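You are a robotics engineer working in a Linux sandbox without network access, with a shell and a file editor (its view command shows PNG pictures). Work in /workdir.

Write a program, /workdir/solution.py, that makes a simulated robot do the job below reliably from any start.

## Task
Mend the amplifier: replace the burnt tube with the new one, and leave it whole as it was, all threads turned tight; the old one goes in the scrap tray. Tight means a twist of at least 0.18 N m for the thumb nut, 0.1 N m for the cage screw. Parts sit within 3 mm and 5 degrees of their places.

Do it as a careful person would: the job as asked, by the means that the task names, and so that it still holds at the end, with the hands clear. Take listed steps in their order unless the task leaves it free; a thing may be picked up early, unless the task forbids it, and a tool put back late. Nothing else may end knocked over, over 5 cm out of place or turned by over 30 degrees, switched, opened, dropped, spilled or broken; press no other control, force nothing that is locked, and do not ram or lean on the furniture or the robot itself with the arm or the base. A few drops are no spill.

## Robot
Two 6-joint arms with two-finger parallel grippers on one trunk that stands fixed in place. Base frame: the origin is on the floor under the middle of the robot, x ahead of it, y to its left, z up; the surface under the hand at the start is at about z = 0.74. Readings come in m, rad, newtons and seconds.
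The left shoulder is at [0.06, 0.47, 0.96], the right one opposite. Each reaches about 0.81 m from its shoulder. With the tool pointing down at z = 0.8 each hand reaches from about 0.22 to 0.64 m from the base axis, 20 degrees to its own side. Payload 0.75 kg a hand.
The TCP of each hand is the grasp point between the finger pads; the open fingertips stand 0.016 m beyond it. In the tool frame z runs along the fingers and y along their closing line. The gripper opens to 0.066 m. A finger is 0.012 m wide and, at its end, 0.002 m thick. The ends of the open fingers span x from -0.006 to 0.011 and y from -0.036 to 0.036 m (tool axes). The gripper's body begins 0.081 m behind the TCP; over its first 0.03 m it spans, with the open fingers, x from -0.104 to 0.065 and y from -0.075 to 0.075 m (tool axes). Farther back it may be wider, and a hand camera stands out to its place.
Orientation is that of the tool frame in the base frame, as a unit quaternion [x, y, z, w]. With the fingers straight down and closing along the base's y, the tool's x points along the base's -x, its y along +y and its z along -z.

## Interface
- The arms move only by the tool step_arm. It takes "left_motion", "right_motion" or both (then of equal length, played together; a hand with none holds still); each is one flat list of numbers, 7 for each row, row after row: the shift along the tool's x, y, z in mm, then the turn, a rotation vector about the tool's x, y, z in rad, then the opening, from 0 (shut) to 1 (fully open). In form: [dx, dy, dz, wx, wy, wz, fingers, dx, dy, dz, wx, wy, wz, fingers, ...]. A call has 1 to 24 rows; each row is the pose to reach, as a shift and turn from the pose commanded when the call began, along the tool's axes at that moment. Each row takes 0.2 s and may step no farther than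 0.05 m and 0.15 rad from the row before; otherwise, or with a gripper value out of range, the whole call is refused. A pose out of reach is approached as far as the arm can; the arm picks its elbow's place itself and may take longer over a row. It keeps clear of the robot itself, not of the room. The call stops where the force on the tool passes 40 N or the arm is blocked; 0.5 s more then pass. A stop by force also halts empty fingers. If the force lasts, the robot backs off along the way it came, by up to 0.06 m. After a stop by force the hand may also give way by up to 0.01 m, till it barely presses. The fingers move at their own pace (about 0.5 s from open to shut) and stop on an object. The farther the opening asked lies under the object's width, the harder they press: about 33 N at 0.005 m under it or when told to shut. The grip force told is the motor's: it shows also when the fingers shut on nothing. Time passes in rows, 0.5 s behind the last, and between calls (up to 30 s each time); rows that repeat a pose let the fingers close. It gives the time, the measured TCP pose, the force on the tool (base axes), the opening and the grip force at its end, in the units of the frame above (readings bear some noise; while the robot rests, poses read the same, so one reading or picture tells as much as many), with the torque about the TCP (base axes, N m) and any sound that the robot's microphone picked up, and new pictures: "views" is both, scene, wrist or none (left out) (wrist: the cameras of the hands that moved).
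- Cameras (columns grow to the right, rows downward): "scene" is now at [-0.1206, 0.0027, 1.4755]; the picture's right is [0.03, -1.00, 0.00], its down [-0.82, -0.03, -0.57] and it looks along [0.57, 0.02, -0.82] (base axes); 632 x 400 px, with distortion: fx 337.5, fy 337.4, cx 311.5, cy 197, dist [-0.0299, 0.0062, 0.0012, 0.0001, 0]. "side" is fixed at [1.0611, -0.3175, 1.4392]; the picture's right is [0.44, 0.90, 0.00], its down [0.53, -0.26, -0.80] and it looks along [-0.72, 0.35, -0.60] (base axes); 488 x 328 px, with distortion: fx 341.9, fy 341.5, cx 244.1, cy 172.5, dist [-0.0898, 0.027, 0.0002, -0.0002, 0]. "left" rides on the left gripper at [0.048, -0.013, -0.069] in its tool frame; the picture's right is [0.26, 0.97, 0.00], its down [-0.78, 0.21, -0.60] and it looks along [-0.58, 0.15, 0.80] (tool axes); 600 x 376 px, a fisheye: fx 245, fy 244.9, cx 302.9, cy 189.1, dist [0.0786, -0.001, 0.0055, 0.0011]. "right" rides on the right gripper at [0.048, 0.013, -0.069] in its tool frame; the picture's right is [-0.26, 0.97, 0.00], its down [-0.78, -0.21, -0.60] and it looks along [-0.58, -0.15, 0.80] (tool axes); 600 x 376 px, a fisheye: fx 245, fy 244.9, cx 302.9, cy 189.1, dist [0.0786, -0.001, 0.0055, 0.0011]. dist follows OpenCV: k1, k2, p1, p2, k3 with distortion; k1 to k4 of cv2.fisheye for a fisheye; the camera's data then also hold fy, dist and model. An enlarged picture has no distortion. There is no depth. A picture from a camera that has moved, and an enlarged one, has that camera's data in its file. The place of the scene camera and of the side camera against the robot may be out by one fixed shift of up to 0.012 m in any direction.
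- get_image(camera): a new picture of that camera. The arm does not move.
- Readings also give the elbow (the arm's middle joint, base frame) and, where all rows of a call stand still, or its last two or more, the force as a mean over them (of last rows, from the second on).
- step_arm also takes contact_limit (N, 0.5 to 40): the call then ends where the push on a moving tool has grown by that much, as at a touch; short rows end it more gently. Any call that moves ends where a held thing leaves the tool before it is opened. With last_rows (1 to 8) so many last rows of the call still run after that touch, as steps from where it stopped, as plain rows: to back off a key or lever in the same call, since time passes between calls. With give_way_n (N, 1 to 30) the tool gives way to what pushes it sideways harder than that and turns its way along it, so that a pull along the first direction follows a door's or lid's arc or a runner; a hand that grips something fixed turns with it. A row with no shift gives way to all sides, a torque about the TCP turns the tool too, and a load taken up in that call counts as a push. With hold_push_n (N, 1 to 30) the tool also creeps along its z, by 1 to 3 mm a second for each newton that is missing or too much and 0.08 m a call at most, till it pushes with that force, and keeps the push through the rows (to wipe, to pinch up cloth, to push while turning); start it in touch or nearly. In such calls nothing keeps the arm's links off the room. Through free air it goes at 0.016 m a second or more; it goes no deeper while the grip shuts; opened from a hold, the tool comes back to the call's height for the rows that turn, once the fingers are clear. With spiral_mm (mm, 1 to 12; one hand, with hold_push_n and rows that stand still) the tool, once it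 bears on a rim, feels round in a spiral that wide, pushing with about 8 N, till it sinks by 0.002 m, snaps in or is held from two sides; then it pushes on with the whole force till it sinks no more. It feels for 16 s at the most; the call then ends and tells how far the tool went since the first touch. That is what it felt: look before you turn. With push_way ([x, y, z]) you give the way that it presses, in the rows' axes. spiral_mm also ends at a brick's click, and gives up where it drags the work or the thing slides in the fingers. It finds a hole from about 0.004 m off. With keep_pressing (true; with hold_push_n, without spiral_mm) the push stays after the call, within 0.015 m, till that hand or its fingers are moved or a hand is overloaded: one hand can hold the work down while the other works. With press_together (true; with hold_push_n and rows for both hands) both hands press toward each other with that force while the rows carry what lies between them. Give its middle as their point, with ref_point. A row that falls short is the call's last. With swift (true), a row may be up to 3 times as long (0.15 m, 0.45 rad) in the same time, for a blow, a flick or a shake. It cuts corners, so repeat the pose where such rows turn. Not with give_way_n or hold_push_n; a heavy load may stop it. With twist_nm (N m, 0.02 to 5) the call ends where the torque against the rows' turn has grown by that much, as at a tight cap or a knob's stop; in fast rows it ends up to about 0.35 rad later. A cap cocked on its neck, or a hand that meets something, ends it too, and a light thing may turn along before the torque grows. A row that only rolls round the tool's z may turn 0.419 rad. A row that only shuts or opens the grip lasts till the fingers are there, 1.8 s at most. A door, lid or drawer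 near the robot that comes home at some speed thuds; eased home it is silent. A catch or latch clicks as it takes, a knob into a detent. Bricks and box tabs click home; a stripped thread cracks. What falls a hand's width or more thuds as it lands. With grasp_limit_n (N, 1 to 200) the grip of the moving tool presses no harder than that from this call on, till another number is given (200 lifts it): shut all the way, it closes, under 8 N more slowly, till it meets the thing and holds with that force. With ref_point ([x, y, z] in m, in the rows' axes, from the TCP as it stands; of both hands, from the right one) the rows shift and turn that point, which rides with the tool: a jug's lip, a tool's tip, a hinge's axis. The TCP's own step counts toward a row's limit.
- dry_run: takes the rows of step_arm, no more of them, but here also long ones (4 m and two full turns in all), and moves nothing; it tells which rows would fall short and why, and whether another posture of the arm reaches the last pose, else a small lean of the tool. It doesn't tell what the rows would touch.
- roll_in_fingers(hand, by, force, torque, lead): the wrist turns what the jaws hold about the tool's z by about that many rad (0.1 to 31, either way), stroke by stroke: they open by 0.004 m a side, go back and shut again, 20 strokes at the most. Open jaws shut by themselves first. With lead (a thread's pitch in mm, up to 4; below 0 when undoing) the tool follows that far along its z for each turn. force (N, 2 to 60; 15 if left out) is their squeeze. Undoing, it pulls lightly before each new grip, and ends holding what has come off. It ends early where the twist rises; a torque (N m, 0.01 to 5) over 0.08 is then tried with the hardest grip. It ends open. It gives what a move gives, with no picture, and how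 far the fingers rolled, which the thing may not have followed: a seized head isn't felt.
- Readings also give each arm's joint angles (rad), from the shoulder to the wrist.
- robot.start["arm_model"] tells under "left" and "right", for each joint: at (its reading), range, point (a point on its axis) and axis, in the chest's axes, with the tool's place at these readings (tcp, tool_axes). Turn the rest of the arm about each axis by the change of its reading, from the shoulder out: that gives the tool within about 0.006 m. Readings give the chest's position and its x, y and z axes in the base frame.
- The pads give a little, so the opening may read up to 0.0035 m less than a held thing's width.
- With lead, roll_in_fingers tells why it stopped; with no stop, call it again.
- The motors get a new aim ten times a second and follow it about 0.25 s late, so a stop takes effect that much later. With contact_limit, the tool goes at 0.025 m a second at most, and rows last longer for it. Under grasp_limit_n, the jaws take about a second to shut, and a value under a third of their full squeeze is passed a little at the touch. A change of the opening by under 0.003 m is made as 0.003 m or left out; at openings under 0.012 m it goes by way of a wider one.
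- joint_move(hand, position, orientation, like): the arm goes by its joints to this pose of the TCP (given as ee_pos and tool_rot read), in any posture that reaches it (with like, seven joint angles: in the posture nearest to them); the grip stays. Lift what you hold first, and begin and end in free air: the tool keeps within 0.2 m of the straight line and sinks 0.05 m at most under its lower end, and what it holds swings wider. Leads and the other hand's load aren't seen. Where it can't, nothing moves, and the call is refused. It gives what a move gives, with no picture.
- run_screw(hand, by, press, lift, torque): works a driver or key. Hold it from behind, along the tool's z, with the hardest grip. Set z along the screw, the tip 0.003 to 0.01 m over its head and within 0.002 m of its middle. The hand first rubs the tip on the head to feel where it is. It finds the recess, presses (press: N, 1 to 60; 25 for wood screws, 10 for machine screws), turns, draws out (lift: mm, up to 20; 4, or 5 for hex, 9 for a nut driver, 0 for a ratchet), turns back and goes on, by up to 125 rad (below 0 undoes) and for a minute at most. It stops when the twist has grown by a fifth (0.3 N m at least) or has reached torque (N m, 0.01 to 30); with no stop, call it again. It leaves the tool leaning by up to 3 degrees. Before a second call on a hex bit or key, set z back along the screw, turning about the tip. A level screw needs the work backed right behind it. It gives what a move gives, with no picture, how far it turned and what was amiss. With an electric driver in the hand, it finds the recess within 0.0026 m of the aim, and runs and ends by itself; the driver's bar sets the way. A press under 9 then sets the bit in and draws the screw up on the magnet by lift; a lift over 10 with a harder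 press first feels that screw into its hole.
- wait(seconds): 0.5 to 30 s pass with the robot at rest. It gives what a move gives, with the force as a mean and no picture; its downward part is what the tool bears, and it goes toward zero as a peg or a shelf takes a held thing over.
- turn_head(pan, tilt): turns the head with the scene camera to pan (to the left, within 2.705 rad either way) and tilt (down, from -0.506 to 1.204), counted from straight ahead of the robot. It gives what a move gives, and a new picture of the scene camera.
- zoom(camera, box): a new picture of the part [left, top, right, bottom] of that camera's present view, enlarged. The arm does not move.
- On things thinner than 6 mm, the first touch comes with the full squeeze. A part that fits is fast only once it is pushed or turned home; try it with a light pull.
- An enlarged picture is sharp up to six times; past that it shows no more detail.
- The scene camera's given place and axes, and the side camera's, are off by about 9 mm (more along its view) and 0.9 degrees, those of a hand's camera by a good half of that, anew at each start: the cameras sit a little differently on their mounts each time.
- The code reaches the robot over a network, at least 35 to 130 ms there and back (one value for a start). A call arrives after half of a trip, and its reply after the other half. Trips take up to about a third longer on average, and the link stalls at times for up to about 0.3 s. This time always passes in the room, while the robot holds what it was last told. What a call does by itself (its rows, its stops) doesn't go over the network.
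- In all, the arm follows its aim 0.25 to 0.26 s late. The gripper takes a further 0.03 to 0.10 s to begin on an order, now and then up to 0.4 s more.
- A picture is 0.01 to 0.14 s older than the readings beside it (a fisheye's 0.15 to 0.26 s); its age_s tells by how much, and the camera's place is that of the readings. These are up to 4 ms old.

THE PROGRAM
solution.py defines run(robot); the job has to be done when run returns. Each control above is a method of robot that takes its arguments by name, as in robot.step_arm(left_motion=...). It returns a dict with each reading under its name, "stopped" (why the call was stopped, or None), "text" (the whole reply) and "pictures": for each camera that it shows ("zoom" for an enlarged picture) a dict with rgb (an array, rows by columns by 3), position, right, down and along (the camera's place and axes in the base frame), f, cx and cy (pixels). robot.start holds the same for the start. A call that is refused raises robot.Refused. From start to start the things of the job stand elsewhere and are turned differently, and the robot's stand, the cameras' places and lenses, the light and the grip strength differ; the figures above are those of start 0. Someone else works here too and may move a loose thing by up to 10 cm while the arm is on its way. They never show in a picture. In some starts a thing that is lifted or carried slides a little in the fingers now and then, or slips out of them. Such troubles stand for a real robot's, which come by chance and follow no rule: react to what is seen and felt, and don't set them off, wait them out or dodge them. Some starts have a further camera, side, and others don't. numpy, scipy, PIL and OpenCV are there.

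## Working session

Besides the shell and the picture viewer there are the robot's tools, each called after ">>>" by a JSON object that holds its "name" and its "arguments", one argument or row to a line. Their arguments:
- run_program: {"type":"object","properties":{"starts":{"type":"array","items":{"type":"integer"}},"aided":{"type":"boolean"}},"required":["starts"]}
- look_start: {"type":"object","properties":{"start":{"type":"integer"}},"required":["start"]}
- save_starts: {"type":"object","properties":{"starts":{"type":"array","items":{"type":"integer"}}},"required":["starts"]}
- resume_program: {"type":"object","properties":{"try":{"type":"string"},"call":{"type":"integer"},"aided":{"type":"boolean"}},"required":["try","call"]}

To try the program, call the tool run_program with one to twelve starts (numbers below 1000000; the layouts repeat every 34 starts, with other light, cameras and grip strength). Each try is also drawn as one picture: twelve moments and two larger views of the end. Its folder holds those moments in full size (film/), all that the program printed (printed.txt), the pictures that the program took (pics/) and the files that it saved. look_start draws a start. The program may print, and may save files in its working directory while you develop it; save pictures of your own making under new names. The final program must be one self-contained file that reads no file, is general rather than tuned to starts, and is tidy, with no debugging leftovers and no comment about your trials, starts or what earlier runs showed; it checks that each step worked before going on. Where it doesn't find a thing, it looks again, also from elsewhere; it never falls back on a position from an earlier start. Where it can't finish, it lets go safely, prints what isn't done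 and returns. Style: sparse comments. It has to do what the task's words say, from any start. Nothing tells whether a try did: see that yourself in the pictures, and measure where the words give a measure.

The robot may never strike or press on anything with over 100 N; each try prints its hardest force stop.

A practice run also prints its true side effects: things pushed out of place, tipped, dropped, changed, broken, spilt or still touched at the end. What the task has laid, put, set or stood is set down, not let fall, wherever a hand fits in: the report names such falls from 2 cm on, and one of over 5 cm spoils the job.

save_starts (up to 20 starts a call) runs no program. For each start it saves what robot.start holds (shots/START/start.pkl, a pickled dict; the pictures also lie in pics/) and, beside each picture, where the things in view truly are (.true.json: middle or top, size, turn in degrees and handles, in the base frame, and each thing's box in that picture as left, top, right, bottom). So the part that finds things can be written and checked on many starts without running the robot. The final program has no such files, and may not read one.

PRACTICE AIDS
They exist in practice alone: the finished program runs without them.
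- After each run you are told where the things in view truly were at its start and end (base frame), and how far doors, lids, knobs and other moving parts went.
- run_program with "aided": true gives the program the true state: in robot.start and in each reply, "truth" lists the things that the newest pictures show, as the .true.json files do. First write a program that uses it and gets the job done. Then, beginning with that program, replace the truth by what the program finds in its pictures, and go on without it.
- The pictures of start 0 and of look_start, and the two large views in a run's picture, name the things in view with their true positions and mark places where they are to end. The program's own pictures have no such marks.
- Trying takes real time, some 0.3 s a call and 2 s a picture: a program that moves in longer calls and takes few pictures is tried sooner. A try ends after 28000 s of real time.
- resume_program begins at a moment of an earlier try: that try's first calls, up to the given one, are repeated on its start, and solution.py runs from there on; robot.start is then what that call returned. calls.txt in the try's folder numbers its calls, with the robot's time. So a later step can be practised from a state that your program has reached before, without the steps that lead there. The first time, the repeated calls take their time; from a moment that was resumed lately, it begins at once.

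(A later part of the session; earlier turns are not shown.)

View /workdir/v/a.png

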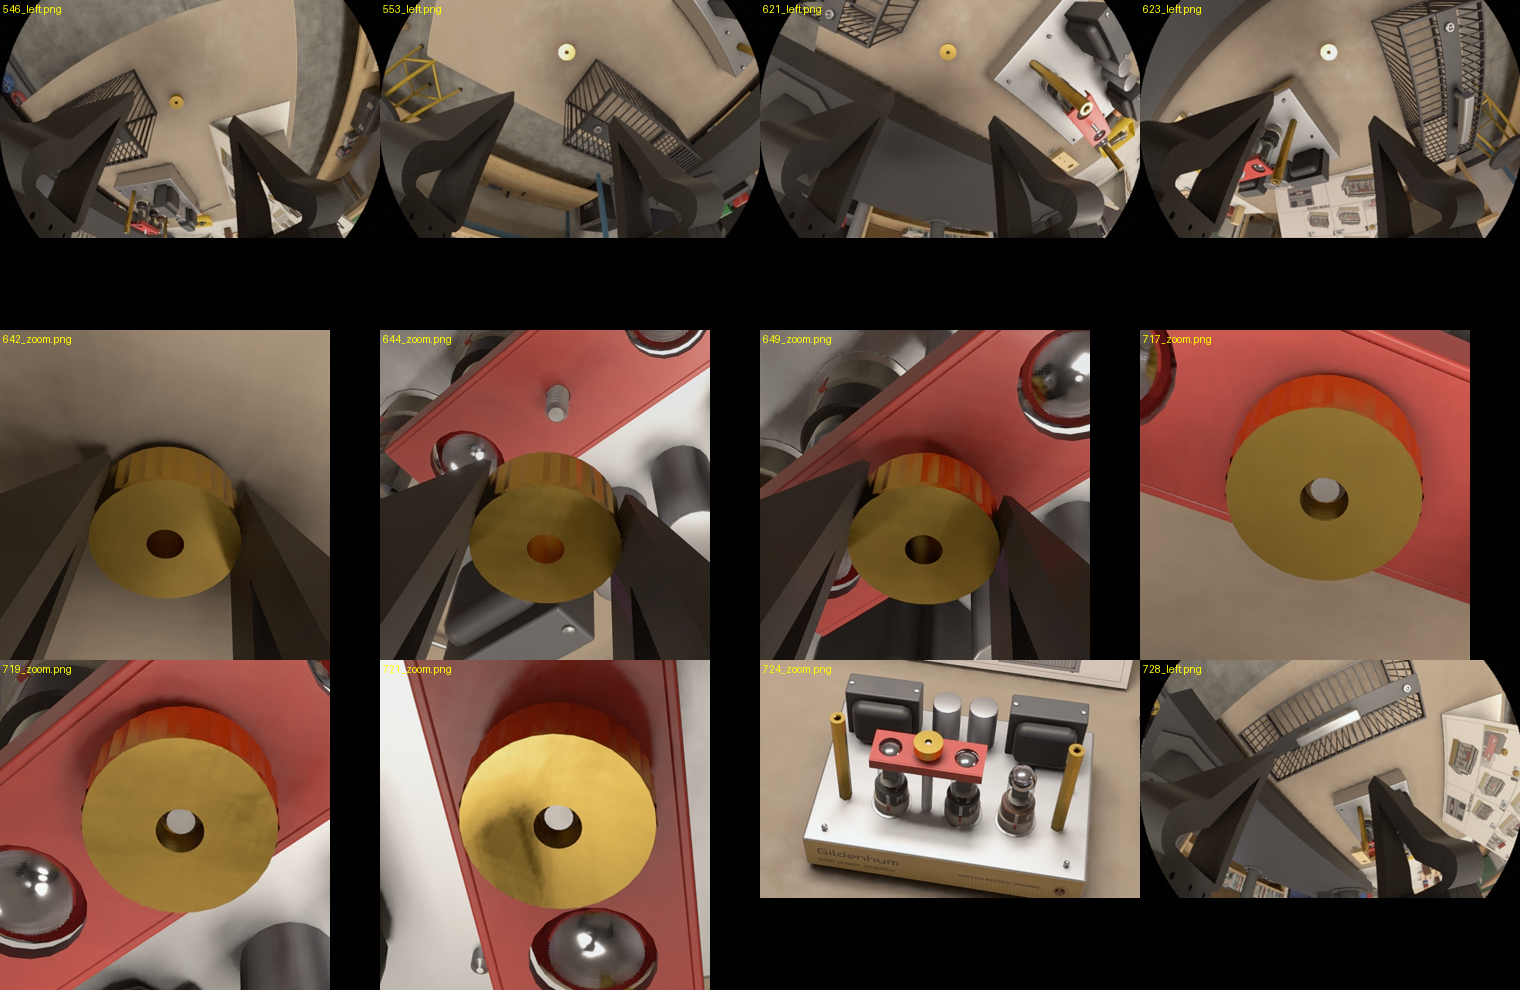

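>>> {"name": "run_program", "arguments": {
  "starts": [643,644,645,646,647,648,649,650,651,652,653,654]
}}

```text
start 643: the program ran to its end; ended at 1284 s after 702 calls; force stops 0; side effects: none; picture: runs/102_start643/film.png
truly, at the start (base frame, m): tube retainer bar middle [0.336, 0.172, 0.879], turned -45.0 degrees; tube cage middle [0.353, 0.155, 0.873], turned -45.0 degrees; rectifier tube middle [0.4, 0.108, 0.838], turned -45.0 degrees; tube middle [0.361, 0.146, 0.842], turned -45.0 degrees; tube middle [0.385, -0.03, 0.755], turned -86.0 degrees; thumb nut middle [0.336, 0.172, 0.893], turned -45.0 degrees; cage screw middle [0.276, 0.231, 0.916], turned -45.0 degrees; cage screw middle [0.429, 0.078, 0.916], turned -45.0 degrees; burnt tube middle [0.31, 0.197, 0.842], turned -45.0 degrees; scrap top [0.613, -0.096, 0.744], turned 130.0 degrees; tube power amplifier middle [0.378, 0.18, 0.829], turned -45.0 degrees; leaflet middle [0.588, 0.344, 0.873], turned -41.0 degrees; cross screwdriver middle [0.562, 0.045, 0.755], turned 43.0 degrees; scrap tray middle [0.613, -0.096, 0.756], turned 130.0 degrees
truly, at the end (base frame, m): tube retainer bar middle [0.336, 0.172, 0.879], turned -45.0 degrees; tube cage middle [0.352, 0.155, 0.873], turned -45.0 degrees; rectifier tube middle [0.399, 0.108, 0.838], turned -45.0 degrees; tube middle [0.361, 0.146, 0.842], turned -45.0 degrees; tube middle [0.31, 0.197, 0.842], turned -46.0 degrees; thumb nut middle [0.336, 0.172, 0.893], turned -38.0 degrees; cage screw middle [0.276, 0.231, 0.916], turned 74.0 degrees; cage screw middle [0.429, 0.078, 0.916], turned 73.0 degrees; burnt tube middle [0.601, -0.107, 0.76], turned 55.0 degrees; scrap top [0.613, -0.096, 0.744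], turned 130.0 degrees; tube power amplifier middle [0.378, 0.18, 0.829], turned -45.0 degrees; leaflet middle [0.588, 0.344, 0.873], turned -41.0 degrees
The amplifier is mended.

start 644: the program ran to its end; ended at 1287 s after 749 calls; force stops 0; side effects: none; picture: runs/102_start644/film.png
truly, at the start (base frame, m): tube retainer bar middle [0.359, 0.084, 0.879], turned -90.0 degrees; tube cage middle [0.359, 0.06, 0.873], turned -90.0 degrees; rectifier tube middle [0.359, -0.006, 0.838], turned -90.0 degrees; tube middle [0.359, 0.048, 0.842], turned -90.0 degrees; tube middle [0.282, -0.215, 0.756], turned 121.0 degrees; thumb nut middle [0.359, 0.084, 0.893], turned -90.0 degrees; cage screw middle [0.359, 0.168, 0.916], turned -90.0 degrees; cage screw middle [0.359, -0.048, 0.916], turned -90.0 degrees; burnt tube middle [0.359, 0.12, 0.842], turned -90.0 degrees; scrap top [0.523, -0.266, 0.744], turned -94.0 degrees; tube power amplifier middle [0.395, 0.06, 0.829], turned -90.0 degrees; cross screwdriver middle [0.435, -0.151, 0.755], turned -12.0 degrees; scrap tray middle [0.523, -0.266, 0.756], turned -94.0 degrees; leaflet middle [0.68, 0.077, 0.873], turned -85.0 degrees
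truly, at the end (base frame, m): tube retainer bar middle [0.359, 0.084, 0.879], turned -91.0 degrees; tube cage middle [0.359, 0.06, 0.873], turned -90.0 degrees; rectifier tube middle [0.359, -0.006, 0.838], turned -90.0 degrees; tube middle [0.359, 0.048, 0.842], turned -90.0 degrees; tube middle [0.359, 0.12, 0.842], turned -89.0 degrees; thumb nut middle [0.359, 0.084, 0.893], turned -14.0 degrees; cage screw middle [0.359, 0.168, 0.916], turned 23.0 degrees; cage screw middle [0.359, -0.048, 0.916], turned 23.0 degrees; burnt tube middle [0.522, -0.266, 0.76], turned -179.0 degrees; scrap top [0.523, -0.266, 0.744], turned -94.0 degrees; scrap tray middle [0.523, -0.266, 0.756], turned -94.0 degrees; cross screwdriver middle [0.435, -0.151, 0.755], turned -12.0 degrees; medium diffuser block middle [0.53, -0.585, 0.778], turned 95.0 degrees; tube power amplifier middle [0.395, 0.06, 0.829], turned -90.0 degrees
put the burnt tube in the scrap tray: the right hand did not get hold
plug the new tube in: the right hand did not get hold
The amplifier is mended.

start 645: the program ran to its end; ended at 1372 s after 826 calls; force stops 0; side effects: none; picture: runs/102_start645/film.png
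truly, at the start (base frame, m): tube retainer bar middle [0.409, 0.134, 0.879], turned -90.0 degrees; tube cage middle [0.409, 0.11, 0.873], turned -90.0 degrees; rectifier tube middle [0.409, 0.044, 0.838], turned -90.0 degrees; tube middle [0.409, 0.098, 0.842], turned -90.0 degrees; tube middle [0.348, -0.182, 0.755], turned 125.0 degrees; thumb nut middle [0.409, 0.134, 0.893], turned -90.0 degrees; cage screw middle [0.409, 0.218, 0.916], turned -90.0 degrees; burnt tube middle [0.409, 0.17, 0.842], turned -90.0 degrees; scrap top [0.534, -0.267, 0.744], turned -105.0 degrees; tube power amplifier middle [0.445, 0.11, 0.829], turned -90.0 degrees; cross screwdriver middle [0.443, -0.084, 0.755], turned 6.0 degrees; scrap tray middle [0.534, -0.267, 0.756], turned -105.0 degrees
truly, at the end (base frame, m): tube retainer bar middle [0.409, 0.134, 0.879], turned -90.0 degrees; tube cage middle [0.409, 0.111, 0.873], turned -90.0 degrees; rectifier tube middle [0.409, 0.044, 0.838], turned -90.0 degrees; tube middle [0.409, 0.098, 0.842], turned -90.0 degrees; tube middle [0.409, 0.17, 0.842], turned -90.0 degrees; thumb nut middle [0.409, 0.134, 0.893], turned -10.0 degrees; cage screw middle [0.409, 0.218, 0.916], turned 108.0 degrees; cage screw middle [0.409, 0.002, 0.916], turned 20.0 degrees; burnt tube middle [0.528, -0.275, 0.759], turned -112.0 degrees; scrap top [0.534, -0.267, 0.744], turned -105.0 degrees; scrap tray middle [0.534, -0.267, 0.756], turned -105.0 degrees; tube power amplifier middle [0.445, 0.11, 0.829], turned -90.0 degrees; medium diffuser block middle [0.58, -0.535, 0.778], turned 95.0 degrees; cross screwdriver middle [0.443, -0.084, 0.755], turned 6.0 degrees
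The amplifier is mended.

start 646: the program ran to its end; ended at 2293 s after 1565 calls; force stops 0; side effects: none; picture: runs/102_start646/film.png
truly, at the start (base frame, m): tube retainer bar middle [0.409, 0.134, 0.879], turned -90.0 degrees; tube cage middle [0.409, 0.11, 0.873], turned -90.0 degrees; rectifier tube middle [0.409, 0.044, 0.838], turned -90.0 degrees; tube middle [0.409, 0.098, 0.842], turned -90.0 degrees; tube middle [0.317, -0.064, 0.755], turned 11.0 degrees; thumb nut middle [0.409, 0.134, 0.893], turned -90.0 degrees; cage screw middle [0.409, 0.218, 0.916], turned -90.0 degrees; cage screw middle [0.409, 0.002, 0.916], turned -90.0 degrees; burnt tube middle [0.409, 0.17, 0.842], turned -90.0 degrees; scrap top [0.47, -0.274, 0.744], turned -108.0 degrees; tube power amplifier middle [0.445, 0.11, 0.829], turned -90.0 degrees; cross screwdriver middle [0.497, -0.129, 0.755], turned -6.0 degrees; scrap tray middle [0.47, -0.274, 0.756], turned -108.0 degrees; leaflet middle [0.702, 0.244, 0.873], turned -76.0 degrees
truly, at the end (base frame, m): tube retainer bar middle [0.409, 0.135, 0.879], turned -91.0 degrees; tube cage middle [0.409, 0.111, 0.873], turned -90.0 degrees; rectifier tube middle [0.408, 0.045, 0.838], turned -90.0 degrees; tube middle [0.408, 0.099, 0.842], turned -90.0 degrees; tube middle [0.409, 0.171, 0.842], turned -90.0 degrees; thumb nut middle [0.408, 0.135, 0.893], turned -5.0 degrees; cage screw middle [0.409, 0.219, 0.916], turned 49.0 degrees; cage screw middle [0.383, 0.03, 0.926], turned 115.0 degrees; burnt tube middle [0.465, -0.274, 0.76], turned 138.0 degrees; scrap top [0.47, -0.274, 0.744], turned -108.0 degrees; scrap tray middle [0.47, -0.274, 0.756], turned -108.0 degrees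; tube power amplifier middle [0.444, 0.11, 0.829], turned -90.0 degrees; medium diffuser block middle [0.58, -0.535, 0.778], turned 95.0 degrees; cross screwdriver middle [0.497, -0.129, 0.755], turned -6.0 degrees
plug the new tube in: the right hand did not get hold
tighten the right cage screw: a cage screw does not stand in its hole
tighten the right cage screw: a cage screw does not stand in its hole
tighten the right cage screw: a cage screw does not stand in its hole
tighten the right cage screw: a cage screw does not stand in its hole
tighten the right cage screw: a cage screw does not stand in its hole
tighten the right cage screw: a cage screw does not stand in its hole
Not done: tighten the right cage screw

start 647: the program ran to its end; ended at 960 s after 566 calls; force stops 1, the hardest at 40 N; side effects: none; picture: runs/102_start647/film.png
truly, at the start (base frame, m): tube retainer bar middle [0.359, -0.016, 0.879], turned -90.0 degrees; tube cage middle [0.359, -0.04, 0.873], turned -90.0 degrees; rectifier tube middle [0.359, -0.106, 0.838], turned -90.0 degrees; tube middle [0.359, -0.052, 0.842], turned -90.0 degrees; tube middle [0.321, -0.388, 0.755], turned -48.0 degrees; thumb nut middle [0.359, -0.016, 0.893], turned -90.0 degrees; cage screw middle [0.359, 0.068, 0.916], turned -90.0 degrees; cage screw middle [0.359, -0.148, 0.916], turned -90.0 degrees; burnt tube middle [0.359, 0.02, 0.842], turned -90.0 degrees; scrap top [0.442, -0.354, 0.744], turned -88.0 degrees; tube power amplifier middle [0.395, -0.04, 0.829], turned -90.0 degrees; scrap tray middle [0.442, -0.354, 0.756], turned -88.0 degrees; cross screwdriver middle [0.432, -0.232, 0.755], turned 10.0 degrees; leaflet middle [0.673, 0.041, 0.873], turned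 -99.0 degrees
truly, at the end (base frame, m): tube retainer bar middle [0.335, 0.137, 0.746], turned 1.0 degrees; tube cage middle [0.384, 0.316, 0.817], turned 0.0 degrees; rectifier tube middle [0.359, -0.106, 0.838], turned -90.0 degrees; tube middle [0.359, -0.052, 0.842], turned -90.0 degrees; tube middle [0.359, 0.02, 0.842], turned -90.0 degrees; thumb nut middle [0.612, 0.361, 0.748], turned 87.0 degrees; cage screw middle [0.277, 0.317, 0.86], turned 138.0 degrees; burnt tube middle [0.436, -0.357, 0.76], turned -167.0 degrees; scrap top [0.442, -0.354, 0.744], turned -88.0 degrees; scrap tray middle [0.442, -0.354, 0.756], turned -88.0 degrees; cross screwdriver middle [0.432, -0.232, 0.755], turned 10.0 degrees; tube power amplifier middle [0.395, -0.04, 0.829], turned -90.0 degrees
put the retainer bar back: the fingers did not get hold
put the retainer bar back: the retainer bar cannot be taken up
put the retainer bar back: the retainer bar cannot be taken up
put the retainer bar back: the retainer bar cannot be taken up
put the retainer bar back: the retainer bar cannot be taken up
put the retainer bar back: the retainer bar cannot be taken up
Not done: put the retainer bar back; put the thumb nut back; tighten the thumb nut; see whether the amplifier has moved; put the cage back; tighten the left cage screw; tighten the right cage screw

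start 648: the program ran to its end; ended at 1402 s after 755 calls; force stops 0; side effects: none; picture: runs/102_start648/film.png
truly, at the start (base frame, m): tube retainer bar middle [0.409, 0.034, 0.879], turned -90.0 degrees; tube cage middle [0.409, 0.01, 0.873], turned -90.0 degrees; rectifier tube middle [0.409, -0.056, 0.838], turned -90.0 degrees; tube middle [0.409, -0.002, 0.842], turned -90.0 degrees; tube middle [0.358, -0.345, 0.755], turned 163.0 degrees; thumb nut middle [0.409, 0.034, 0.893], turned -90.0 degrees; cage screw middle [0.409, -0.098, 0.916], turned -90.0 degrees; burnt tube middle [0.409, 0.07, 0.842], turned -90.0 degrees; scrap top [0.49, -0.359, 0.744], turned -90.0 degrees; scrap tray middle [0.49, -0.359, 0.756], turned -90.0 degrees; cross screwdriver middle [0.551, -0.192, 0.755], turned 0.0 degrees; tube power amplifier middle [0.445, 0.01, 0.829], turned -90.0 degrees
truly, at the end (base frame, m): tube retainer bar middle [0.409, 0.034, 0.879], turned -90.0 degrees; tube cage middle [0.409, 0.01, 0.873], turned -90.0 degrees; rectifier tube middle [0.409, -0.056, 0.838], turned -90.0 degrees; tube middle [0.409, -0.002, 0.842], turned -90.0 degrees; tube middle [0.409, 0.07, 0.842], turned -90.0 degrees; thumb nut middle [0.409, 0.034, 0.893], turned -13.0 degrees; cage screw middle [0.409, 0.118, 0.916], turned 39.0 degrees; cage screw middle [0.409, -0.098, 0.916], turned 20.0 degrees; burnt tube middle [0.485, -0.358, 0.76], turned 154.0 degrees; scrap top [0.49, -0.359, 0.744], turned -90.0 degrees; scrap tray middle [0.49, -0.359, 0.756], turned -90.0 degrees; cross screwdriver middle [0.551, -0.192, 0.755], turned 0.0 degrees
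The amplifier is mended.

start 649: the program ran to its end; ended at 1532 s after 861 calls; force stops 0; side effects: none; picture: runs/102_start649/film.png
truly, at the start (base frame, m): tube retainer bar middle [0.359, 0.084, 0.879], turned -90.0 degrees; tube cage middle [0.359, 0.06, 0.873], turned -90.0 degrees; rectifier tube middle [0.359, -0.006, 0.838], turned -90.0 degrees; tube middle [0.359, 0.048, 0.842], turned -90.0 degrees; tube middle [0.235, -0.061, 0.755], turned 88.0 degrees; thumb nut middle [0.359, 0.084, 0.893], turned -90.0 degrees; cage screw middle [0.359, 0.168, 0.916], turned -90.0 degrees; cage screw middle [0.359, -0.048, 0.916], turned -90.0 degrees; burnt tube middle [0.359, 0.12, 0.842], turned -90.0 degrees; scrap top [0.466, -0.286, 0.744], turned -62.0 degrees; tube power amplifier middle [0.395, 0.06, 0.829], turned -90.0 degrees; cross screwdriver middle [0.506, -0.144, 0.755], turned -7.0 degrees; scrap tray middle [0.466, -0.286, 0.756], turned -62.0 degrees; leaflet middle [0.655, 0.138, 0.873], turned -90.0 degrees
truly, at the end (base frame, m): tube retainer bar middle [0.36, 0.084, 0.879], turned -91.0 degrees; tube cage middle [0.359, 0.059, 0.873], turned -90.0 degrees; rectifier tube middle [0.359, -0.006, 0.838], turned -90.0 degrees; tube middle [0.359, 0.048, 0.842], turned -90.0 degrees; tube middle [0.359, 0.12, 0.842], turned -90.0 degrees; thumb nut middle [0.359, 0.084, 0.893], turned -16.0 degrees; cage screw middle [0.359, 0.168, 0.916], turned 40.0 degrees; cage screw middle [0.359, -0.048, 0.916], turned 22.0 degrees; burnt tube middle [0.454, -0.274, 0.76], turned 126.0 degrees; scrap top [0.466, -0.286, 0.744], turned -62.0 degrees; scrap tray middle [0.466, -0.286, 0.756], turned -62.0 degrees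; medium diffuser block middle [0.53, -0.585, 0.778], turned 95.0 degrees; cross screwdriver middle [0.506, -0.144, 0.755], turned -7.0 degrees; tube power amplifier middle [0.395, 0.06, 0.829], turned -90.0 degrees
take the thumb nut off: something has slipped out of the left hand
The amplifier is mended.

start 650: the program ran to its end; ended at 2182 s after 1644 calls; force stops 0; side effects: none; picture: runs/102_start650/film.png
truly, at the start (base frame, m): tube retainer bar middle [0.336, 0.172, 0.879], turned -45.0 degrees; tube cage middle [0.353, 0.155, 0.873], turned -45.0 degrees; rectifier tube middle [0.4, 0.108, 0.838], turned -45.0 degrees; tube middle [0.361, 0.146, 0.842], turned -45.0 degrees; tube middle [0.339, 0.005, 0.755], turned 88.0 degrees; thumb nut middle [0.336, 0.172, 0.893], turned -45.0 degrees; cage screw middle [0.276, 0.231, 0.916], turned -45.0 degrees; cage screw middle [0.429, 0.078, 0.916], turned -45.0 degrees; burnt tube middle [0.31, 0.197, 0.842], turned -45.0 degrees; scrap top [0.609, -0.059, 0.744], turned -55.0 degrees; tube power amplifier middle [0.378, 0.18, 0.829], turned -45.0 degrees; leaflet middle [0.655, 0.282, 0.873], turned -35.0 degrees; cross screwdriver middle [0.525, 0.034, 0.755], turned 48.0 degrees; scrap tray middle [0.609, -0.059, 0.756], turned -55.0 degrees
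truly, at the end (base frame, m): tube retainer bar middle [0.337, 0.172, 0.879], turned -45.0 degrees; tube cage middle [0.353, 0.155, 0.873], turned -45.0 degrees; rectifier tube middle [0.399, 0.108, 0.838], turned -45.0 degrees; tube middle [0.361, 0.146, 0.842], turned -45.0 degrees; tube middle [0.31, 0.197, 0.842], turned -46.0 degrees; thumb nut middle [0.336, 0.172, 0.893], turned 59.0 degrees; cage screw middle [0.28, 0.235, 0.923], turned 147.0 degrees; cage screw middle [0.429, 0.078, 0.922], turned 89.0 degrees; burnt tube middle [0.597, -0.069, 0.76], turned 94.0 degrees; scrap top [0.609, -0.059, 0.744], turned -55.0 degrees; tube power amplifier middle [0.378, 0.18, 0.829], turned -45.0 degrees; leaflet middle [0.655, 0.282, 0.873], turned -35.0 degrees
take the thumb nut off: something has slipped out of the left hand
put the cage back: the cage does not go down on its pins
tighten the left cage screw: a cage screw does not stand in its hole
tighten the left cage screw: a cage screw does not stand in its hole
tighten the left cage screw: a cage screw does not stand in its hole
tighten the left cage screw: a cage screw does not stand in its hole
tighten the left cage screw: a cage screw does not stand in its hole
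tighten the left cage screw: a cage screw does not stand in its hole
Not done: tighten the left cage screw; tighten the right cage screw

start 651: the program ran to its end; ended at 1613 s after 859 calls; force stops 0; side effects: none; picture: runs/102_start651/film.png
truly, at the start (base frame, m): tube retainer bar middle [0.359, 0.084, 0.879], turned -90.0 degrees; tube cage middle [0.359, 0.06, 0.873], turned -90.0 degrees; rectifier tube middle [0.359, -0.006, 0.838], turned -90.0 degrees; tube middle [0.359, 0.048, 0.842], turned -90.0 degrees; tube middle [0.297, -0.267, 0.758], turned -8.0 degrees; thumb nut middle [0.359, 0.084, 0.893], turned -90.0 degrees; cage screw middle [0.359, 0.168, 0.916], turned -90.0 degrees; cage screw middle [0.359, -0.048, 0.916], turned -90.0 degrees; burnt tube middle [0.359, 0.12, 0.842], turned -90.0 degrees; scrap top [0.44, -0.265, 0.744], turned -108.0 degrees; tube power amplifier middle [0.395, 0.06, 0.829], turned -90.0 degrees; cross screwdriver middle [0.453, -0.147, 0.755], turned -3.0 degrees; scrap tray middle [0.44, -0.265, 0.756], turned -108.0 degrees
truly, at the end (base frame, m): tube retainer bar middle [0.36, 0.083, 0.879], turned -90.0 degrees; tube cage middle [0.359, 0.06, 0.873], turned -90.0 degrees; rectifier tube middle [0.359, -0.006, 0.838], turned -90.0 degrees; tube middle [0.359, 0.048, 0.842], turned -90.0 degrees; tube middle [0.359, 0.12, 0.842], turned -88.0 degrees; thumb nut middle [0.359, 0.084, 0.893], turned -10.0 degrees; cage screw middle [0.359, 0.168, 0.916], turned 30.0 degrees; cage screw middle [0.359, -0.048, 0.916], turned 18.0 degrees; burnt tube middle [0.437, -0.27, 0.76], turned -131.0 degrees; scrap top [0.44, -0.265, 0.744], turned -108.0 degrees; scrap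 tray middle [0.44, -0.265, 0.756], turned -108.0 degrees; medium diffuser block middle [0.53, -0.585, 0.778], turned 95.0 degrees; cross screwdriver middle [0.453, -0.147, 0.755], turned -3.0 degrees; tube power amplifier middle [0.395, 0.06, 0.829], turned -90.0 degrees
The amplifier is mended.

start 652: the program ran to its end; ended at 1492 s after 800 calls; force stops 0; side effects: none; picture: runs/102_start652/film.png
truly, at the start (base frame, m): tube retainer bar middle [0.359, 0.084, 0.879], turned -90.0 degrees; tube cage middle [0.359, 0.06, 0.873], turned -90.0 degrees; rectifier tube middle [0.359, -0.006, 0.838], turned -90.0 degrees; tube middle [0.359, 0.048, 0.842], turned -90.0 degrees; tube middle [0.251, -0.329, 0.755], turned -104.0 degrees; thumb nut middle [0.359, 0.084, 0.893], turned -90.0 degrees; cage screw middle [0.359, 0.168, 0.916], turned -90.0 degrees; cage screw middle [0.359, -0.048, 0.916], turned -90.0 degrees; burnt tube middle [0.359, 0.12, 0.842], turned -90.0 degrees; scrap top [0.5, -0.272, 0.744], turned -104.0 degrees; tube power amplifier middle [0.395, 0.06, 0.829], turned -90.0 degrees; cross screwdriver middle [0.405, -0.142, 0.755], turned -4.0 degrees; scrap tray middle [0.5, -0.272, 0.756], turned -104.0 degrees; leaflet middle [0.642, 0.155, 0.873], turned -95.0 degrees
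truly, at the end (base frame, m): tube retainer bar middle [0.358, 0.084, 0.879], turned -89.0 degrees; tube cage middle [0.359, 0.06, 0.873], turned -90.0 degrees; rectifier tube middle [0.359, -0.006, 0.838], turned -90.0 degrees; tube middle [0.359, 0.048, 0.842], turned -90.0 degrees; tube middle [0.359, 0.12, 0.842], turned -90.0 degrees; thumb nut middle [0.359, 0.084, 0.893], turned -5.0 degrees; cage screw middle [0.359, 0.168, 0.916], turned 57.0 degrees; cage screw middle [0.359, -0.048, 0.916], turned 24.0 degrees; burnt tube middle [0.495, -0.275, 0.76], turned -141.0 degrees; scrap top [0.5, -0.272, 0.744], turned -104.0 degrees; scrap tray middle [0.5, -0.272, 0.756], turned -104.0 degrees; cross screwdriver middle [0.405, -0.142, 0.755], turned -4.0 degrees; medium diffuser block middle [0.53, -0.585, 0.778], turned 95.0 degrees; tube power amplifier middle [0.395, 0.06, 0.829], turned -90.0 degrees
The amplifier is mended.

start 653: the program ran to its end; ended at 1595 s after 835 calls; force stops 3, the hardest at 40 N; side effects: none; picture: runs/102_start653/film.png
truly, at the start (base frame, m): tube retainer bar middle [0.359, -0.016, 0.879], turned -90.0 degrees; tube cage middle [0.359, -0.04, 0.873], turned -90.0 degrees; rectifier tube middle [0.359, -0.106, 0.838], turned -90.0 degrees; tube middle [0.359, -0.052, 0.842], turned -90.0 degrees; tube middle [0.321, -0.457, 0.755], turned -41.0 degrees; thumb nut middle [0.359, -0.016, 0.893], turned -90.0 degrees; cage screw middle [0.359, 0.068, 0.916], turned -90.0 degrees; cage screw middle [0.359, -0.148, 0.916], turned -90.0 degrees; burnt tube middle [0.359, 0.02, 0.842], turned -90.0 degrees; scrap top [0.48, -0.35, 0.744], turned -93.0 degrees; tube power amplifier middle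 [0.395, -0.04, 0.829], turned -90.0 degrees; leaflet middle [0.633, 0.056, 0.873], turned -92.0 degrees; cross screwdriver middle [0.453, -0.246, 0.755], turned 8.0 degrees
truly, at the end (base frame, m): tube retainer bar middle [0.36, -0.017, 0.879], turned -90.0 degrees; tube cage middle [0.359, -0.04, 0.873], turned -90.0 degrees; rectifier tube middle [0.359, -0.106, 0.838], turned -90.0 degrees; tube middle [0.359, -0.052, 0.842], turned -90.0 degrees; tube middle [0.359, 0.02, 0.842], turned -90.0 degrees; thumb nut middle [0.359, -0.016, 0.893], turned -18.0 degrees; cage screw middle [0.359, 0.068, 0.916], turned 38.0 degrees; cage screw middle [0.359, -0.148, 0.916], turned 30.0 degrees; burnt tube middle [0.472, -0.352, 0.76], turned 141.0 degrees; scrap top [0.48, -0.35, 0.744], turned -93.0 degrees; scrap tray middle [0.48, -0.35, 0.756], turned -93.0 degrees; cross screwdriver middle [0.453, -0.246, 0.755], turned 8.0 degrees; tube power amplifier middle [0.395, -0.04, 0.829], turned -90.0 degrees
The amplifier is mended.

start 654: the program ran to its end; ended at 1272 s after 735 calls; force stops 0; side effects: none; picture: runs/102_start654/film.png
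truly, at the start (base frame, m): tube retainer bar middle [0.409, 0.134, 0.879], turned -90.0 degrees; tube cage middle [0.409, 0.11, 0.873], turned -90.0 degrees; rectifier tube middle [0.409, 0.044, 0.838], turned -90.0 degrees; tube middle [0.409, 0.098, 0.842], turned -90.0 degrees; tube middle [0.345, -0.164, 0.755], turned -1.0 degrees; thumb nut middle [0.409, 0.134, 0.893], turned -90.0 degrees; cage screw middle [0.409, 0.218, 0.916], turned -90.0 degrees; cage screw middle [0.409, 0.002, 0.916], turned -90.0 degrees; burnt tube middle [0.409, 0.17, 0.842], turned -90.0 degrees; scrap top [0.488, -0.255, 0.744], turned -84.0 degrees; tube power amplifier middle [0.445, 0.11, 0.829], turned -90.0 degrees; cross screwdriver middle [0.44, -0.093, 0.755], turned 3.0 degrees; scrap tray middle [0.488, -0.255, 0.756], turned -84.0 degrees
truly, at the end (base frame, m): tube retainer bar middle [0.409, 0.134, 0.879], turned -90.0 degrees; tube cage middle [0.409, 0.11, 0.873], turned -90.0 degrees; rectifier tube middle [0.409, 0.044, 0.838], turned -90.0 degrees; tube middle [0.409, 0.098, 0.842], turned -90.0 degrees; tube middle [0.409, 0.17, 0.842], turned -91.0 degrees; thumb nut middle [0.409, 0.134, 0.893], turned 3.0 degrees; cage screw middle [0.409, 0.218, 0.916], turned 30.0 degrees; cage screw middle [0.409, 0.002, 0.916], turned -1.0 degrees; burnt tube middle [0.485, -0.255, 0.76], turned 155.0 degrees; scrap top [0.488, -0.255, 0.744], turned -84.0 degrees; scrap tray middle [0.488, -0.255, 0.756], turned -84.0 degrees; tube power amplifier middle [0.445, 0.11, 0.829], turned -90.0 degrees; medium diffuser block middle [0.58, -0.535, 0.778], turned 95.0 degrees; cross screwdriver middle [0.44, -0.093, 0.755], turned 3.0 degrees
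The amplifier is mended.
```

```bash
cd /workdir; sed -n 98,140p src/g_job.py; sed -n 157,405p src/g_job.py
```

```text
    def look_round(self, arm, shape, guess, top, radius):
        """Find a round part from above, from sides that cancel the camera's own error."""
        point, views = apply(guess, Z * top * MM), []
        for roll in arm.three_rolls():
            hover = arm.over(point + Z * 0.022, roll)
            if views:
                arm.roll(roll, hold=1)
            elif norm((hover - arm.pose)[:2, 3]) < 0.02:
                arm.go(arm.rolled(hover, arm.q[5]))
                arm.roll(roll, hold=1)
            else:
                arm.travel(hover, HIGH, hold=2)
            views.append(self.cell.zoom(arm, point, radius + 6 * MM))
        pose, merit = sight(shape, guess, views, 6, top)
        return pose if merit > (0.36 if shape is screw_shape else 0.2) else None

    # ------------------------------------------------------------ screws

    def thread_of(self, post):
        """Bring the better placed hand over a screw."""
        rise = self.threads[post].rise if post in self.threads else 0.0
        lean = lambda arm: norm(arm.leaned(frame(DOWN, (self.amp[arm] @ POSTS[post])[:3, 3] + TIPS))[:2, 2]) + 1e-3 * (arm.sign > 0) * (2 * post - 1)
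        arm = min(self.cell.arms, key=lean)
        self.rest(self.right if arm is self.left else self.left)
        for attempt in range(5):
            arm.set_grip(0.04)
            head = self.look_round(arm, screw_shape, self.amp[arm] @ POSTS[post] @ shift(0, 0, rise), 4, 0.008)
            note('head', None if head is None else (head - self.tight.get(post, head))[:3, 3] * 1000)
            if head is not None and norm((head - self.tight.setdefault(post, head))[:2, 3]) < 1.6 * MM:
                break
            if rise < 0.005 or attempt == 4:
                raise Trouble('a cage screw does not stand in its hole')
            for roll in (-0.8, 0.8):
                self.threads[post].stand_up(roll + 0.6 * attempt - 0.9)
        thread = self.threads[post] = Thread(arm, head[:3, 3] - Z * rise, SCREW, 0.004, rise)
        thread.feel_seat()
        return thread

    def undo_screw(self, post, spare=0.4):
        thread = self.thread_of(post)
        thread.undo(TURNS + spare - thread.rise / PITCH)
        self.check_rise(thread, screw_shape, self.tight[post], TURNS * PITCH)

    def obstacles(self, arm, but=None):
        """Boxes round the amplifier, the leaflet, the robot's base and what is parked."""
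        parked = [b for part, pose in self.parked.items() if part is not but for b in part.boxes(pose)]
        return amp_boxes(self.amp[arm]) + self.leaflet + [ROBOT] + parked

    def parking(self, part, grips, boxes, least=0.009):
        """A place on bare table where the left hand can get at a part with each of some grips."""
        arm, amp = self.left, self.amp[self.left]
        shoulder, hand = arm.chain.points[1], hand_points(part.grip + 0.012)
        rim = oblong(*part.size[:2], 0, count=6)[:, :3]

        def cost(pose, room):
            free = clearance(apply(pose, rim), boxes)
            return (0.3 * abs(norm((pose[:3, 3] - shoulder)[:2]) - 0.4) - 2 * min(room, part.margin) - min(free, part.distance)
                    + 0.2 * (apply(inv(amp), pose[:3, 3])[:2] + [0.15, -0.02]).clip(0).sum() + 0.01 * abs(heading(pose[:2, 0] @ amp[:2, :2])))

        def suits(tool, spare):
            return (clearance(apply(tool, hand), boxes) > spare and all(arm.reaches(moved(tool, Z * up)) for up in (0, 0.14))
                    and arm.allowed(moved(tool, -X * 0.01)))

        yaws = heading(amp[:, 0]) + np.radians([0, 22, 45, 68, 90, 112] + [-22, -45, -68] * (part is not CAGE))
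        spots = [(cost(*spot), moved(spot[0], Z * part.origin)) for spot in self.tables[arm].free_spots(*part.size[:2], yaws, 0.008)]
        ways = [(price + extra, pose, spare) for price, pose in spots for spare, extra in ((0.015, 0), (0.009, 0.04), (0.005, 0.2)) if spare >= least]
        for _, pose, spare in sorted(ways, key=lambda way: way[0]):
            if clearance(apply(pose, rim), boxes) > 1.3 * spare and all(suits(pose @ grip, spare) for grip in grips):
                return pose
        raise Trouble(f'there is no room for the {part.name}')

    def grasp(self, arm, pose, part, width, clear, spare=0.016, within=1.2 * MM):
        """Bring an empty hand down on a part by way of a clear height, and take hold."""
        arm.set_grip(width + spare)
        arm.travel(arm.above(pose, clear + 0.014), HIGH)
        arm.hover(pose, clear, within=1.5 * MM)
        if arm.lower(pose, step=6 * MM) > 4 * MM:
            arm.go(arm.above(pose, clear + 0.014))
            raise Trouble('something is in the way of the fingers')
        if norm(gap(arm.pose, pose)[:3] * [1, 1, 0.4]) > within:
            arm.hover(pose, within=within, upright=0.4)
        arm.set_grip(0)
        if not arm.holds(width):
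            arm.let_go(width + spare, clear + 0.014)
            raise Trouble('the fingers did not get hold')
        arm.held = inv(arm.pose) @ part
        arm.held[1, 3] = 0

    def elbow_room(self):
        """Tall boxes round the small parked parts, which the cage has to leave to the hand."""
        return [box(pose, (part.size[0] + 74, part.size[1] + 74, 280), (0, 0, 0)) for part, pose in self.parked.items() if part is not CAGE]

    def cage_way(self, end):
        """Poses that take the held cage up and across to over a pose, level all the way, and turn it far from the amplifier."""
        arm, start, amp = self.left, self.left.pose, self.amp[self.left]
        line = np.linspace(start[:3, 3], end[:3, 3], 8) * [1, 1, 0] + Z * STRAP
        leaving = norm((end - amp)[:2, 3]) > norm((start - amp)[:2, 3])
        shares = [(0, 0)] * int(leaving) + [(0.6 * leaving + 0.4 * t, t) for t in np.linspace(0, 1, 6)] + [(1, 1)] * int(not leaving)
        for height in (0.235, 0.21, 0.185, 0.16) if clearance(line, self.leaflet) < 0.15 else (0.16,):
            start, end = (moved(M, Z * (STRAP + height - (M @ arm.held)[2, 3])) for M in (start, end))
            way = [arm.raised(nudged(start, gap(start, end) * np.repeat(share, 3)), 0) for share in shares]
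            if all(arm.reaches(M, 0.02) for M in way):
                break
        return way

    def park(self, part):
        arm, boxes = self.left, self.obstacles(self.left)
        grips, spared = [inv(arm.held), self.grips[part]], self.elbow_room() if part is CAGE else []
        try:
            if part is NUT and BAR not in self.homes:
                spared = BAR.boxes(self.parking(BAR, [self.bar_grip()], boxes))
            spot = self.parking(part, grips, boxes + spared)
        except Trouble:
            spot = self.parking(part, grips, boxes, 0.005)
        pose, foot = spot @ inv(arm.held), apply(arm.held, -Z * part.origin)
        if part is CAGE:
            arm.go(*self.cage_way(pose), step=0.02)
        arm.travel(moved(pose, Z * 0.035), max(arm.height() - 0.004, HIGH - 0.03), step=0.02)
        arm.hover(moved(pose, Z * 0.018), point=foot, within=2 * MM)
        if arm.lower(pose, 0.004, foot) > 0.016:
            raise Trouble(f'the {part.name} does not reach the table')
        now = arm.pose @ arm.held
        self.parked[part] = flat_pose(*now[:2, 3], spot[2, 3], heading(now[:, 0]))
        arm.push(0, foot)
        arm.let_go(part.grip + 0.016)

    def on_table(self, part):
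        """Whether a part lies on the table; one that has slipped out may be back at its place instead."""
        fallen = self.cell.fallen
        if fallen is not None:
            self.parked[part] = flat_pose(*fallen[:2, 3], TABLE + part.origin, heading(fallen[:, 0]))
            try:
                self.find_part(part)
                self.cell.fallen = None
            except Trouble:
                del self.parked[part]
        return part in self.parked

    def lift(self, part):
        {CAGE: self.lift_cage, NUT: self.lift_nut, BAR: self.lift_bar}[part]()

    def take_off(self, part):
        self.part = part
        if self.left.held is None:
            if self.on_table(part):
                return
            self.lift(part)
        self.park(part)

    def obtain(self, part):
        if self.part is CAGE and part is not CAGE:
            self.take_off(CAGE)
        self.part = part
        if self.left.held is None:
            (self.fetch if self.on_table(part) else self.lift)(part)

    def look_about(self, arm, point, height):
        """Wide pictures all round a spot."""
        arm.set_grip(OPEN)
        if clearance(np.r_[point[:2], STRAP][None], amp_boxes(self.amp[arm])) < 0.1:
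            height = max(height, 0.945)
        views = []
        for roll in arm.three_rolls():
            if views:
                arm.roll(roll, hold=1)
            else:
                arm.travel(arm.over(np.r_[point[:2], height], roll), HIGH, hold=2)
            views.append(self.cell.look(arm))
        return views

    def table_in(self, views, z):
        return Table(views, self.amp[views[0].owner], z, self.tables[views[0].owner].tint)

    def spot_part(self, part, views):
        """Where a parked part lies in some views, or None."""
        last = self.parked[part]
        if part is CAGE:
            guesses = [find_cage(views, TABLE + part.origin, (0.1, 0.72), (-0.1, 0.8))[0]]
        else:
            table = self.table_in(views, TABLE + part.size[2] * MM)
            odd = (np.abs(table.bright) > 0.4) | (np.hypot(table.red, table.yellow) > 0.17)
            guesses = table.oblongs(odd & (self.tables[self.left].room > 0), ~odd & np.isfinite(table.red), *np.multiply(part.size[:2], 0.9))
        guesses = [last] + [moved(M, Z * (last - M)[2, 3]) for M in guesses if M is not None]
        fits = [fit(part.shape, M, views, (9, 9, 0), (0, 0, 6 * (part is not NUT)), 0.7)
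                for M in guesses if clearance(M[None, :3, 3], amp_boxes(self.amp[self.left])) > 0.01]
        pose, merit = max(fits, key=lambda found: found[1] - 0.3 * norm((found[0] - last)[:3, 3]), default=(last, 0.0))
        turn = heading(last[:, 0]) - heading(pose[:, 0])
        return pose @ frame(rot(Z * (turn if part is NUT else turn - wrap(turn, np.pi)))) if merit > part.merit else None

    def find_part(self, part):
        arm = self.left
        for _ in range(3):
            last = self.parked[part]
            pose = self.spot_part(part, self.look_about(arm, last[:3, 3], 0.98 if part is CAGE else 0.93))
            if pose is None:
                pose = self.spot_part(part, self.survey(arm))
            if pose is not None:
                self.parked[part] = pose
                if norm((pose - last)[:2, 3]) < 0.03:
                    return pose
        raise Trouble(f'the {part.name} is not in sight')

    def grip_on(self, part, lying, usual):
        """A pose of the left hand on a part on the table, or None: the grip that took it off, or else any that has room."""
        hand, boxes, ways = hand_points(part.grip + SPARE[usual]), self.obstacles(self.left, part), []
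        turns = np.arange(-8, 8) * np.pi / 8 if part is NUT else (0,) if usual else (0, np.pi)
        alongs = (0, -0.03, 0.03) if part is BAR else (0,)
        changes = [(0, 0, 0)] if usual else list(product((0, -0.3, 0.3, -0.6, 0.6, -0.8, 0.8), (0, -1, 1), alongs))
        for turn, (lean, aside, along) in product(turns, changes):
            grip = self.grips[part] @ about(TIPS / 2, Y * lean) @ shift(0, 0.01 * aside, 0) @ about(TIPS, X * 0.1 * aside)
            pose = lying @ frame(rot(Z * turn), X * along) @ grip
            pose = moved(pose, Z * max(0, TABLE + 0.0015 - apply(pose, hand)[:, 2].min()))
            room = min(clearance(apply(moved(pose, Z * up), hand), boxes) for up in (0, 0.05))
            if room > 0.004 and pose[2, 2] < -0.6:
                ways.append((0.002 * abs(turn) + 0.004 * (abs(lean) + abs(aside)) + 0.1 * abs(along) - min(room, 0.02), pose))
        return self.first_possible(self.left, ways)

    def move_cage(self):
        """Set the parked cage down farther from the small parts."""
        self.parking(CAGE, [self.grips[CAGE]], self.obstacles(self.left, CAGE) + self.elbow_room())
        wanted, self.part = self.part, CAGE
        self.fetch(CAGE)
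        self.park(CAGE)
        self.part = wanted

    def fetch(self, part):
        """Take a parked part up again; if that needs another grip than the usual one, it is first moved."""
        for _ in range(4):
            found = self.find_part(part)
            for usual in (True, False):
                pose = self.grip_on(part, found, usual)
                if pose is not None:
                    lying = spun(found, pose[:3, 1]) if part is NUT else found
                    self.grasp(self.left, pose, lying, part.grip, 0.026 if part is CAGE else 0.018, SPARE[usual])
                    if usual and part is not CAGE and not self.sits_well(part):
                        self.left.let_go(part.grip + 0.016)
                        break
                    del self.parked[part]
                    if usual:
                        return
                    self.park(part)
                    break
            else:
                if part is not CAGE and clearance(found[None, :3, 3], CAGE.boxes(self.parked[CAGE])) < 0.085:
                    self.move_cage()
        raise Trouble(f'the {part.name} cannot be taken up')

    def in_hand(self, part, guess, *ranges):
        """How the left camera sees the part that its hand holds; a wider range has to fit clearly better."""
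        arm = self.left
        view = self.cell.zoom(arm, (arm.pose @ guess)[:3, 3], 0.032 if part is NUT else 0.06)
        fits = [fit(part.shape, arm.pose @ guess, [view], *limits, 0.3) for limits in ranges]
        pose, merit = fits[int(np.argmax([merit - 0.04 * k for k, (_, merit) in enumerate(fits)]))]
        return inv(arm.pose) @ pose, merit

    def sits_well(self, part):
        """Whether the camera finds the nut or the bar about where it was first held; if so, its place in the fingers is corrected."""
        arm, (_, held, first, clear) = self.left, self.homes[part]
        arm.held[1, 3] = held[1, 3]
        seen, merit = self.in_hand(part, arm.held @ inv(held) @ first, ((4, 1, 1), (0, 0, 0)), ((6, 1, 10), (0, 10, 0)))
        if merit > 0.62 * clear:
            arm.held = held @ inv(first) @ seen
        return merit > 0.62 * clear

    def pull_off_stud(self, part, pose):
        """Lift a gripped part straight off the stud, noting how it sat; tells whether it came."""
        arm = self.left
        arm.held, start = inv(arm.pose) @ pose, arm.pose
        if self.cell.fallen is None:
            self.grips[part] = shift(*-inv(arm.held)[:2, 3], 0) @ inv(arm.held)
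            self.homes[part] = pose, arm.held, *self.in_hand(part, arm.held, ((2, 2, 1), (0, 0, 2 * (part is BAR))))
        arm.go(moved(start, Z * 0.016), step=0.004, hold=1)
        if (arm.pose - start)[2, 3] < 0.006 or not arm.holds(part.grip):
            return False
        arm.go(arm.raised(start, 0.045), step=0.008)
        return True

    def put_over_stud(self, part, entry):
        """Fetch a part and bring it down over the stud, which it meets at a height."""
        arm, home = self.left, self.homes[part][0]
        self.obtain(part)
        arm.travel(arm.raised(home @ inv(arm.held), 0.045), HIGH - 0.02, step=0.02, hold=1)
        for _ in range(4):
            if not self.sits_well(part):
                self.park(part)
                raise Trouble(f'the {part.name} has shifted in the fingers')
            height = self.insert(arm, home @ inv(arm.held), arm.held[:3, 3], entry)
            if height < 0.003 and self.sits_well(part) and norm((arm.pose @ arm.held - home)[:2, 3]) < 0.007:
                return
            arm.go(arm.raised(arm.pose, 0.03), step=0.008, hold=1)
        raise Trouble(f'the {part.name} does not go over the stud')
```

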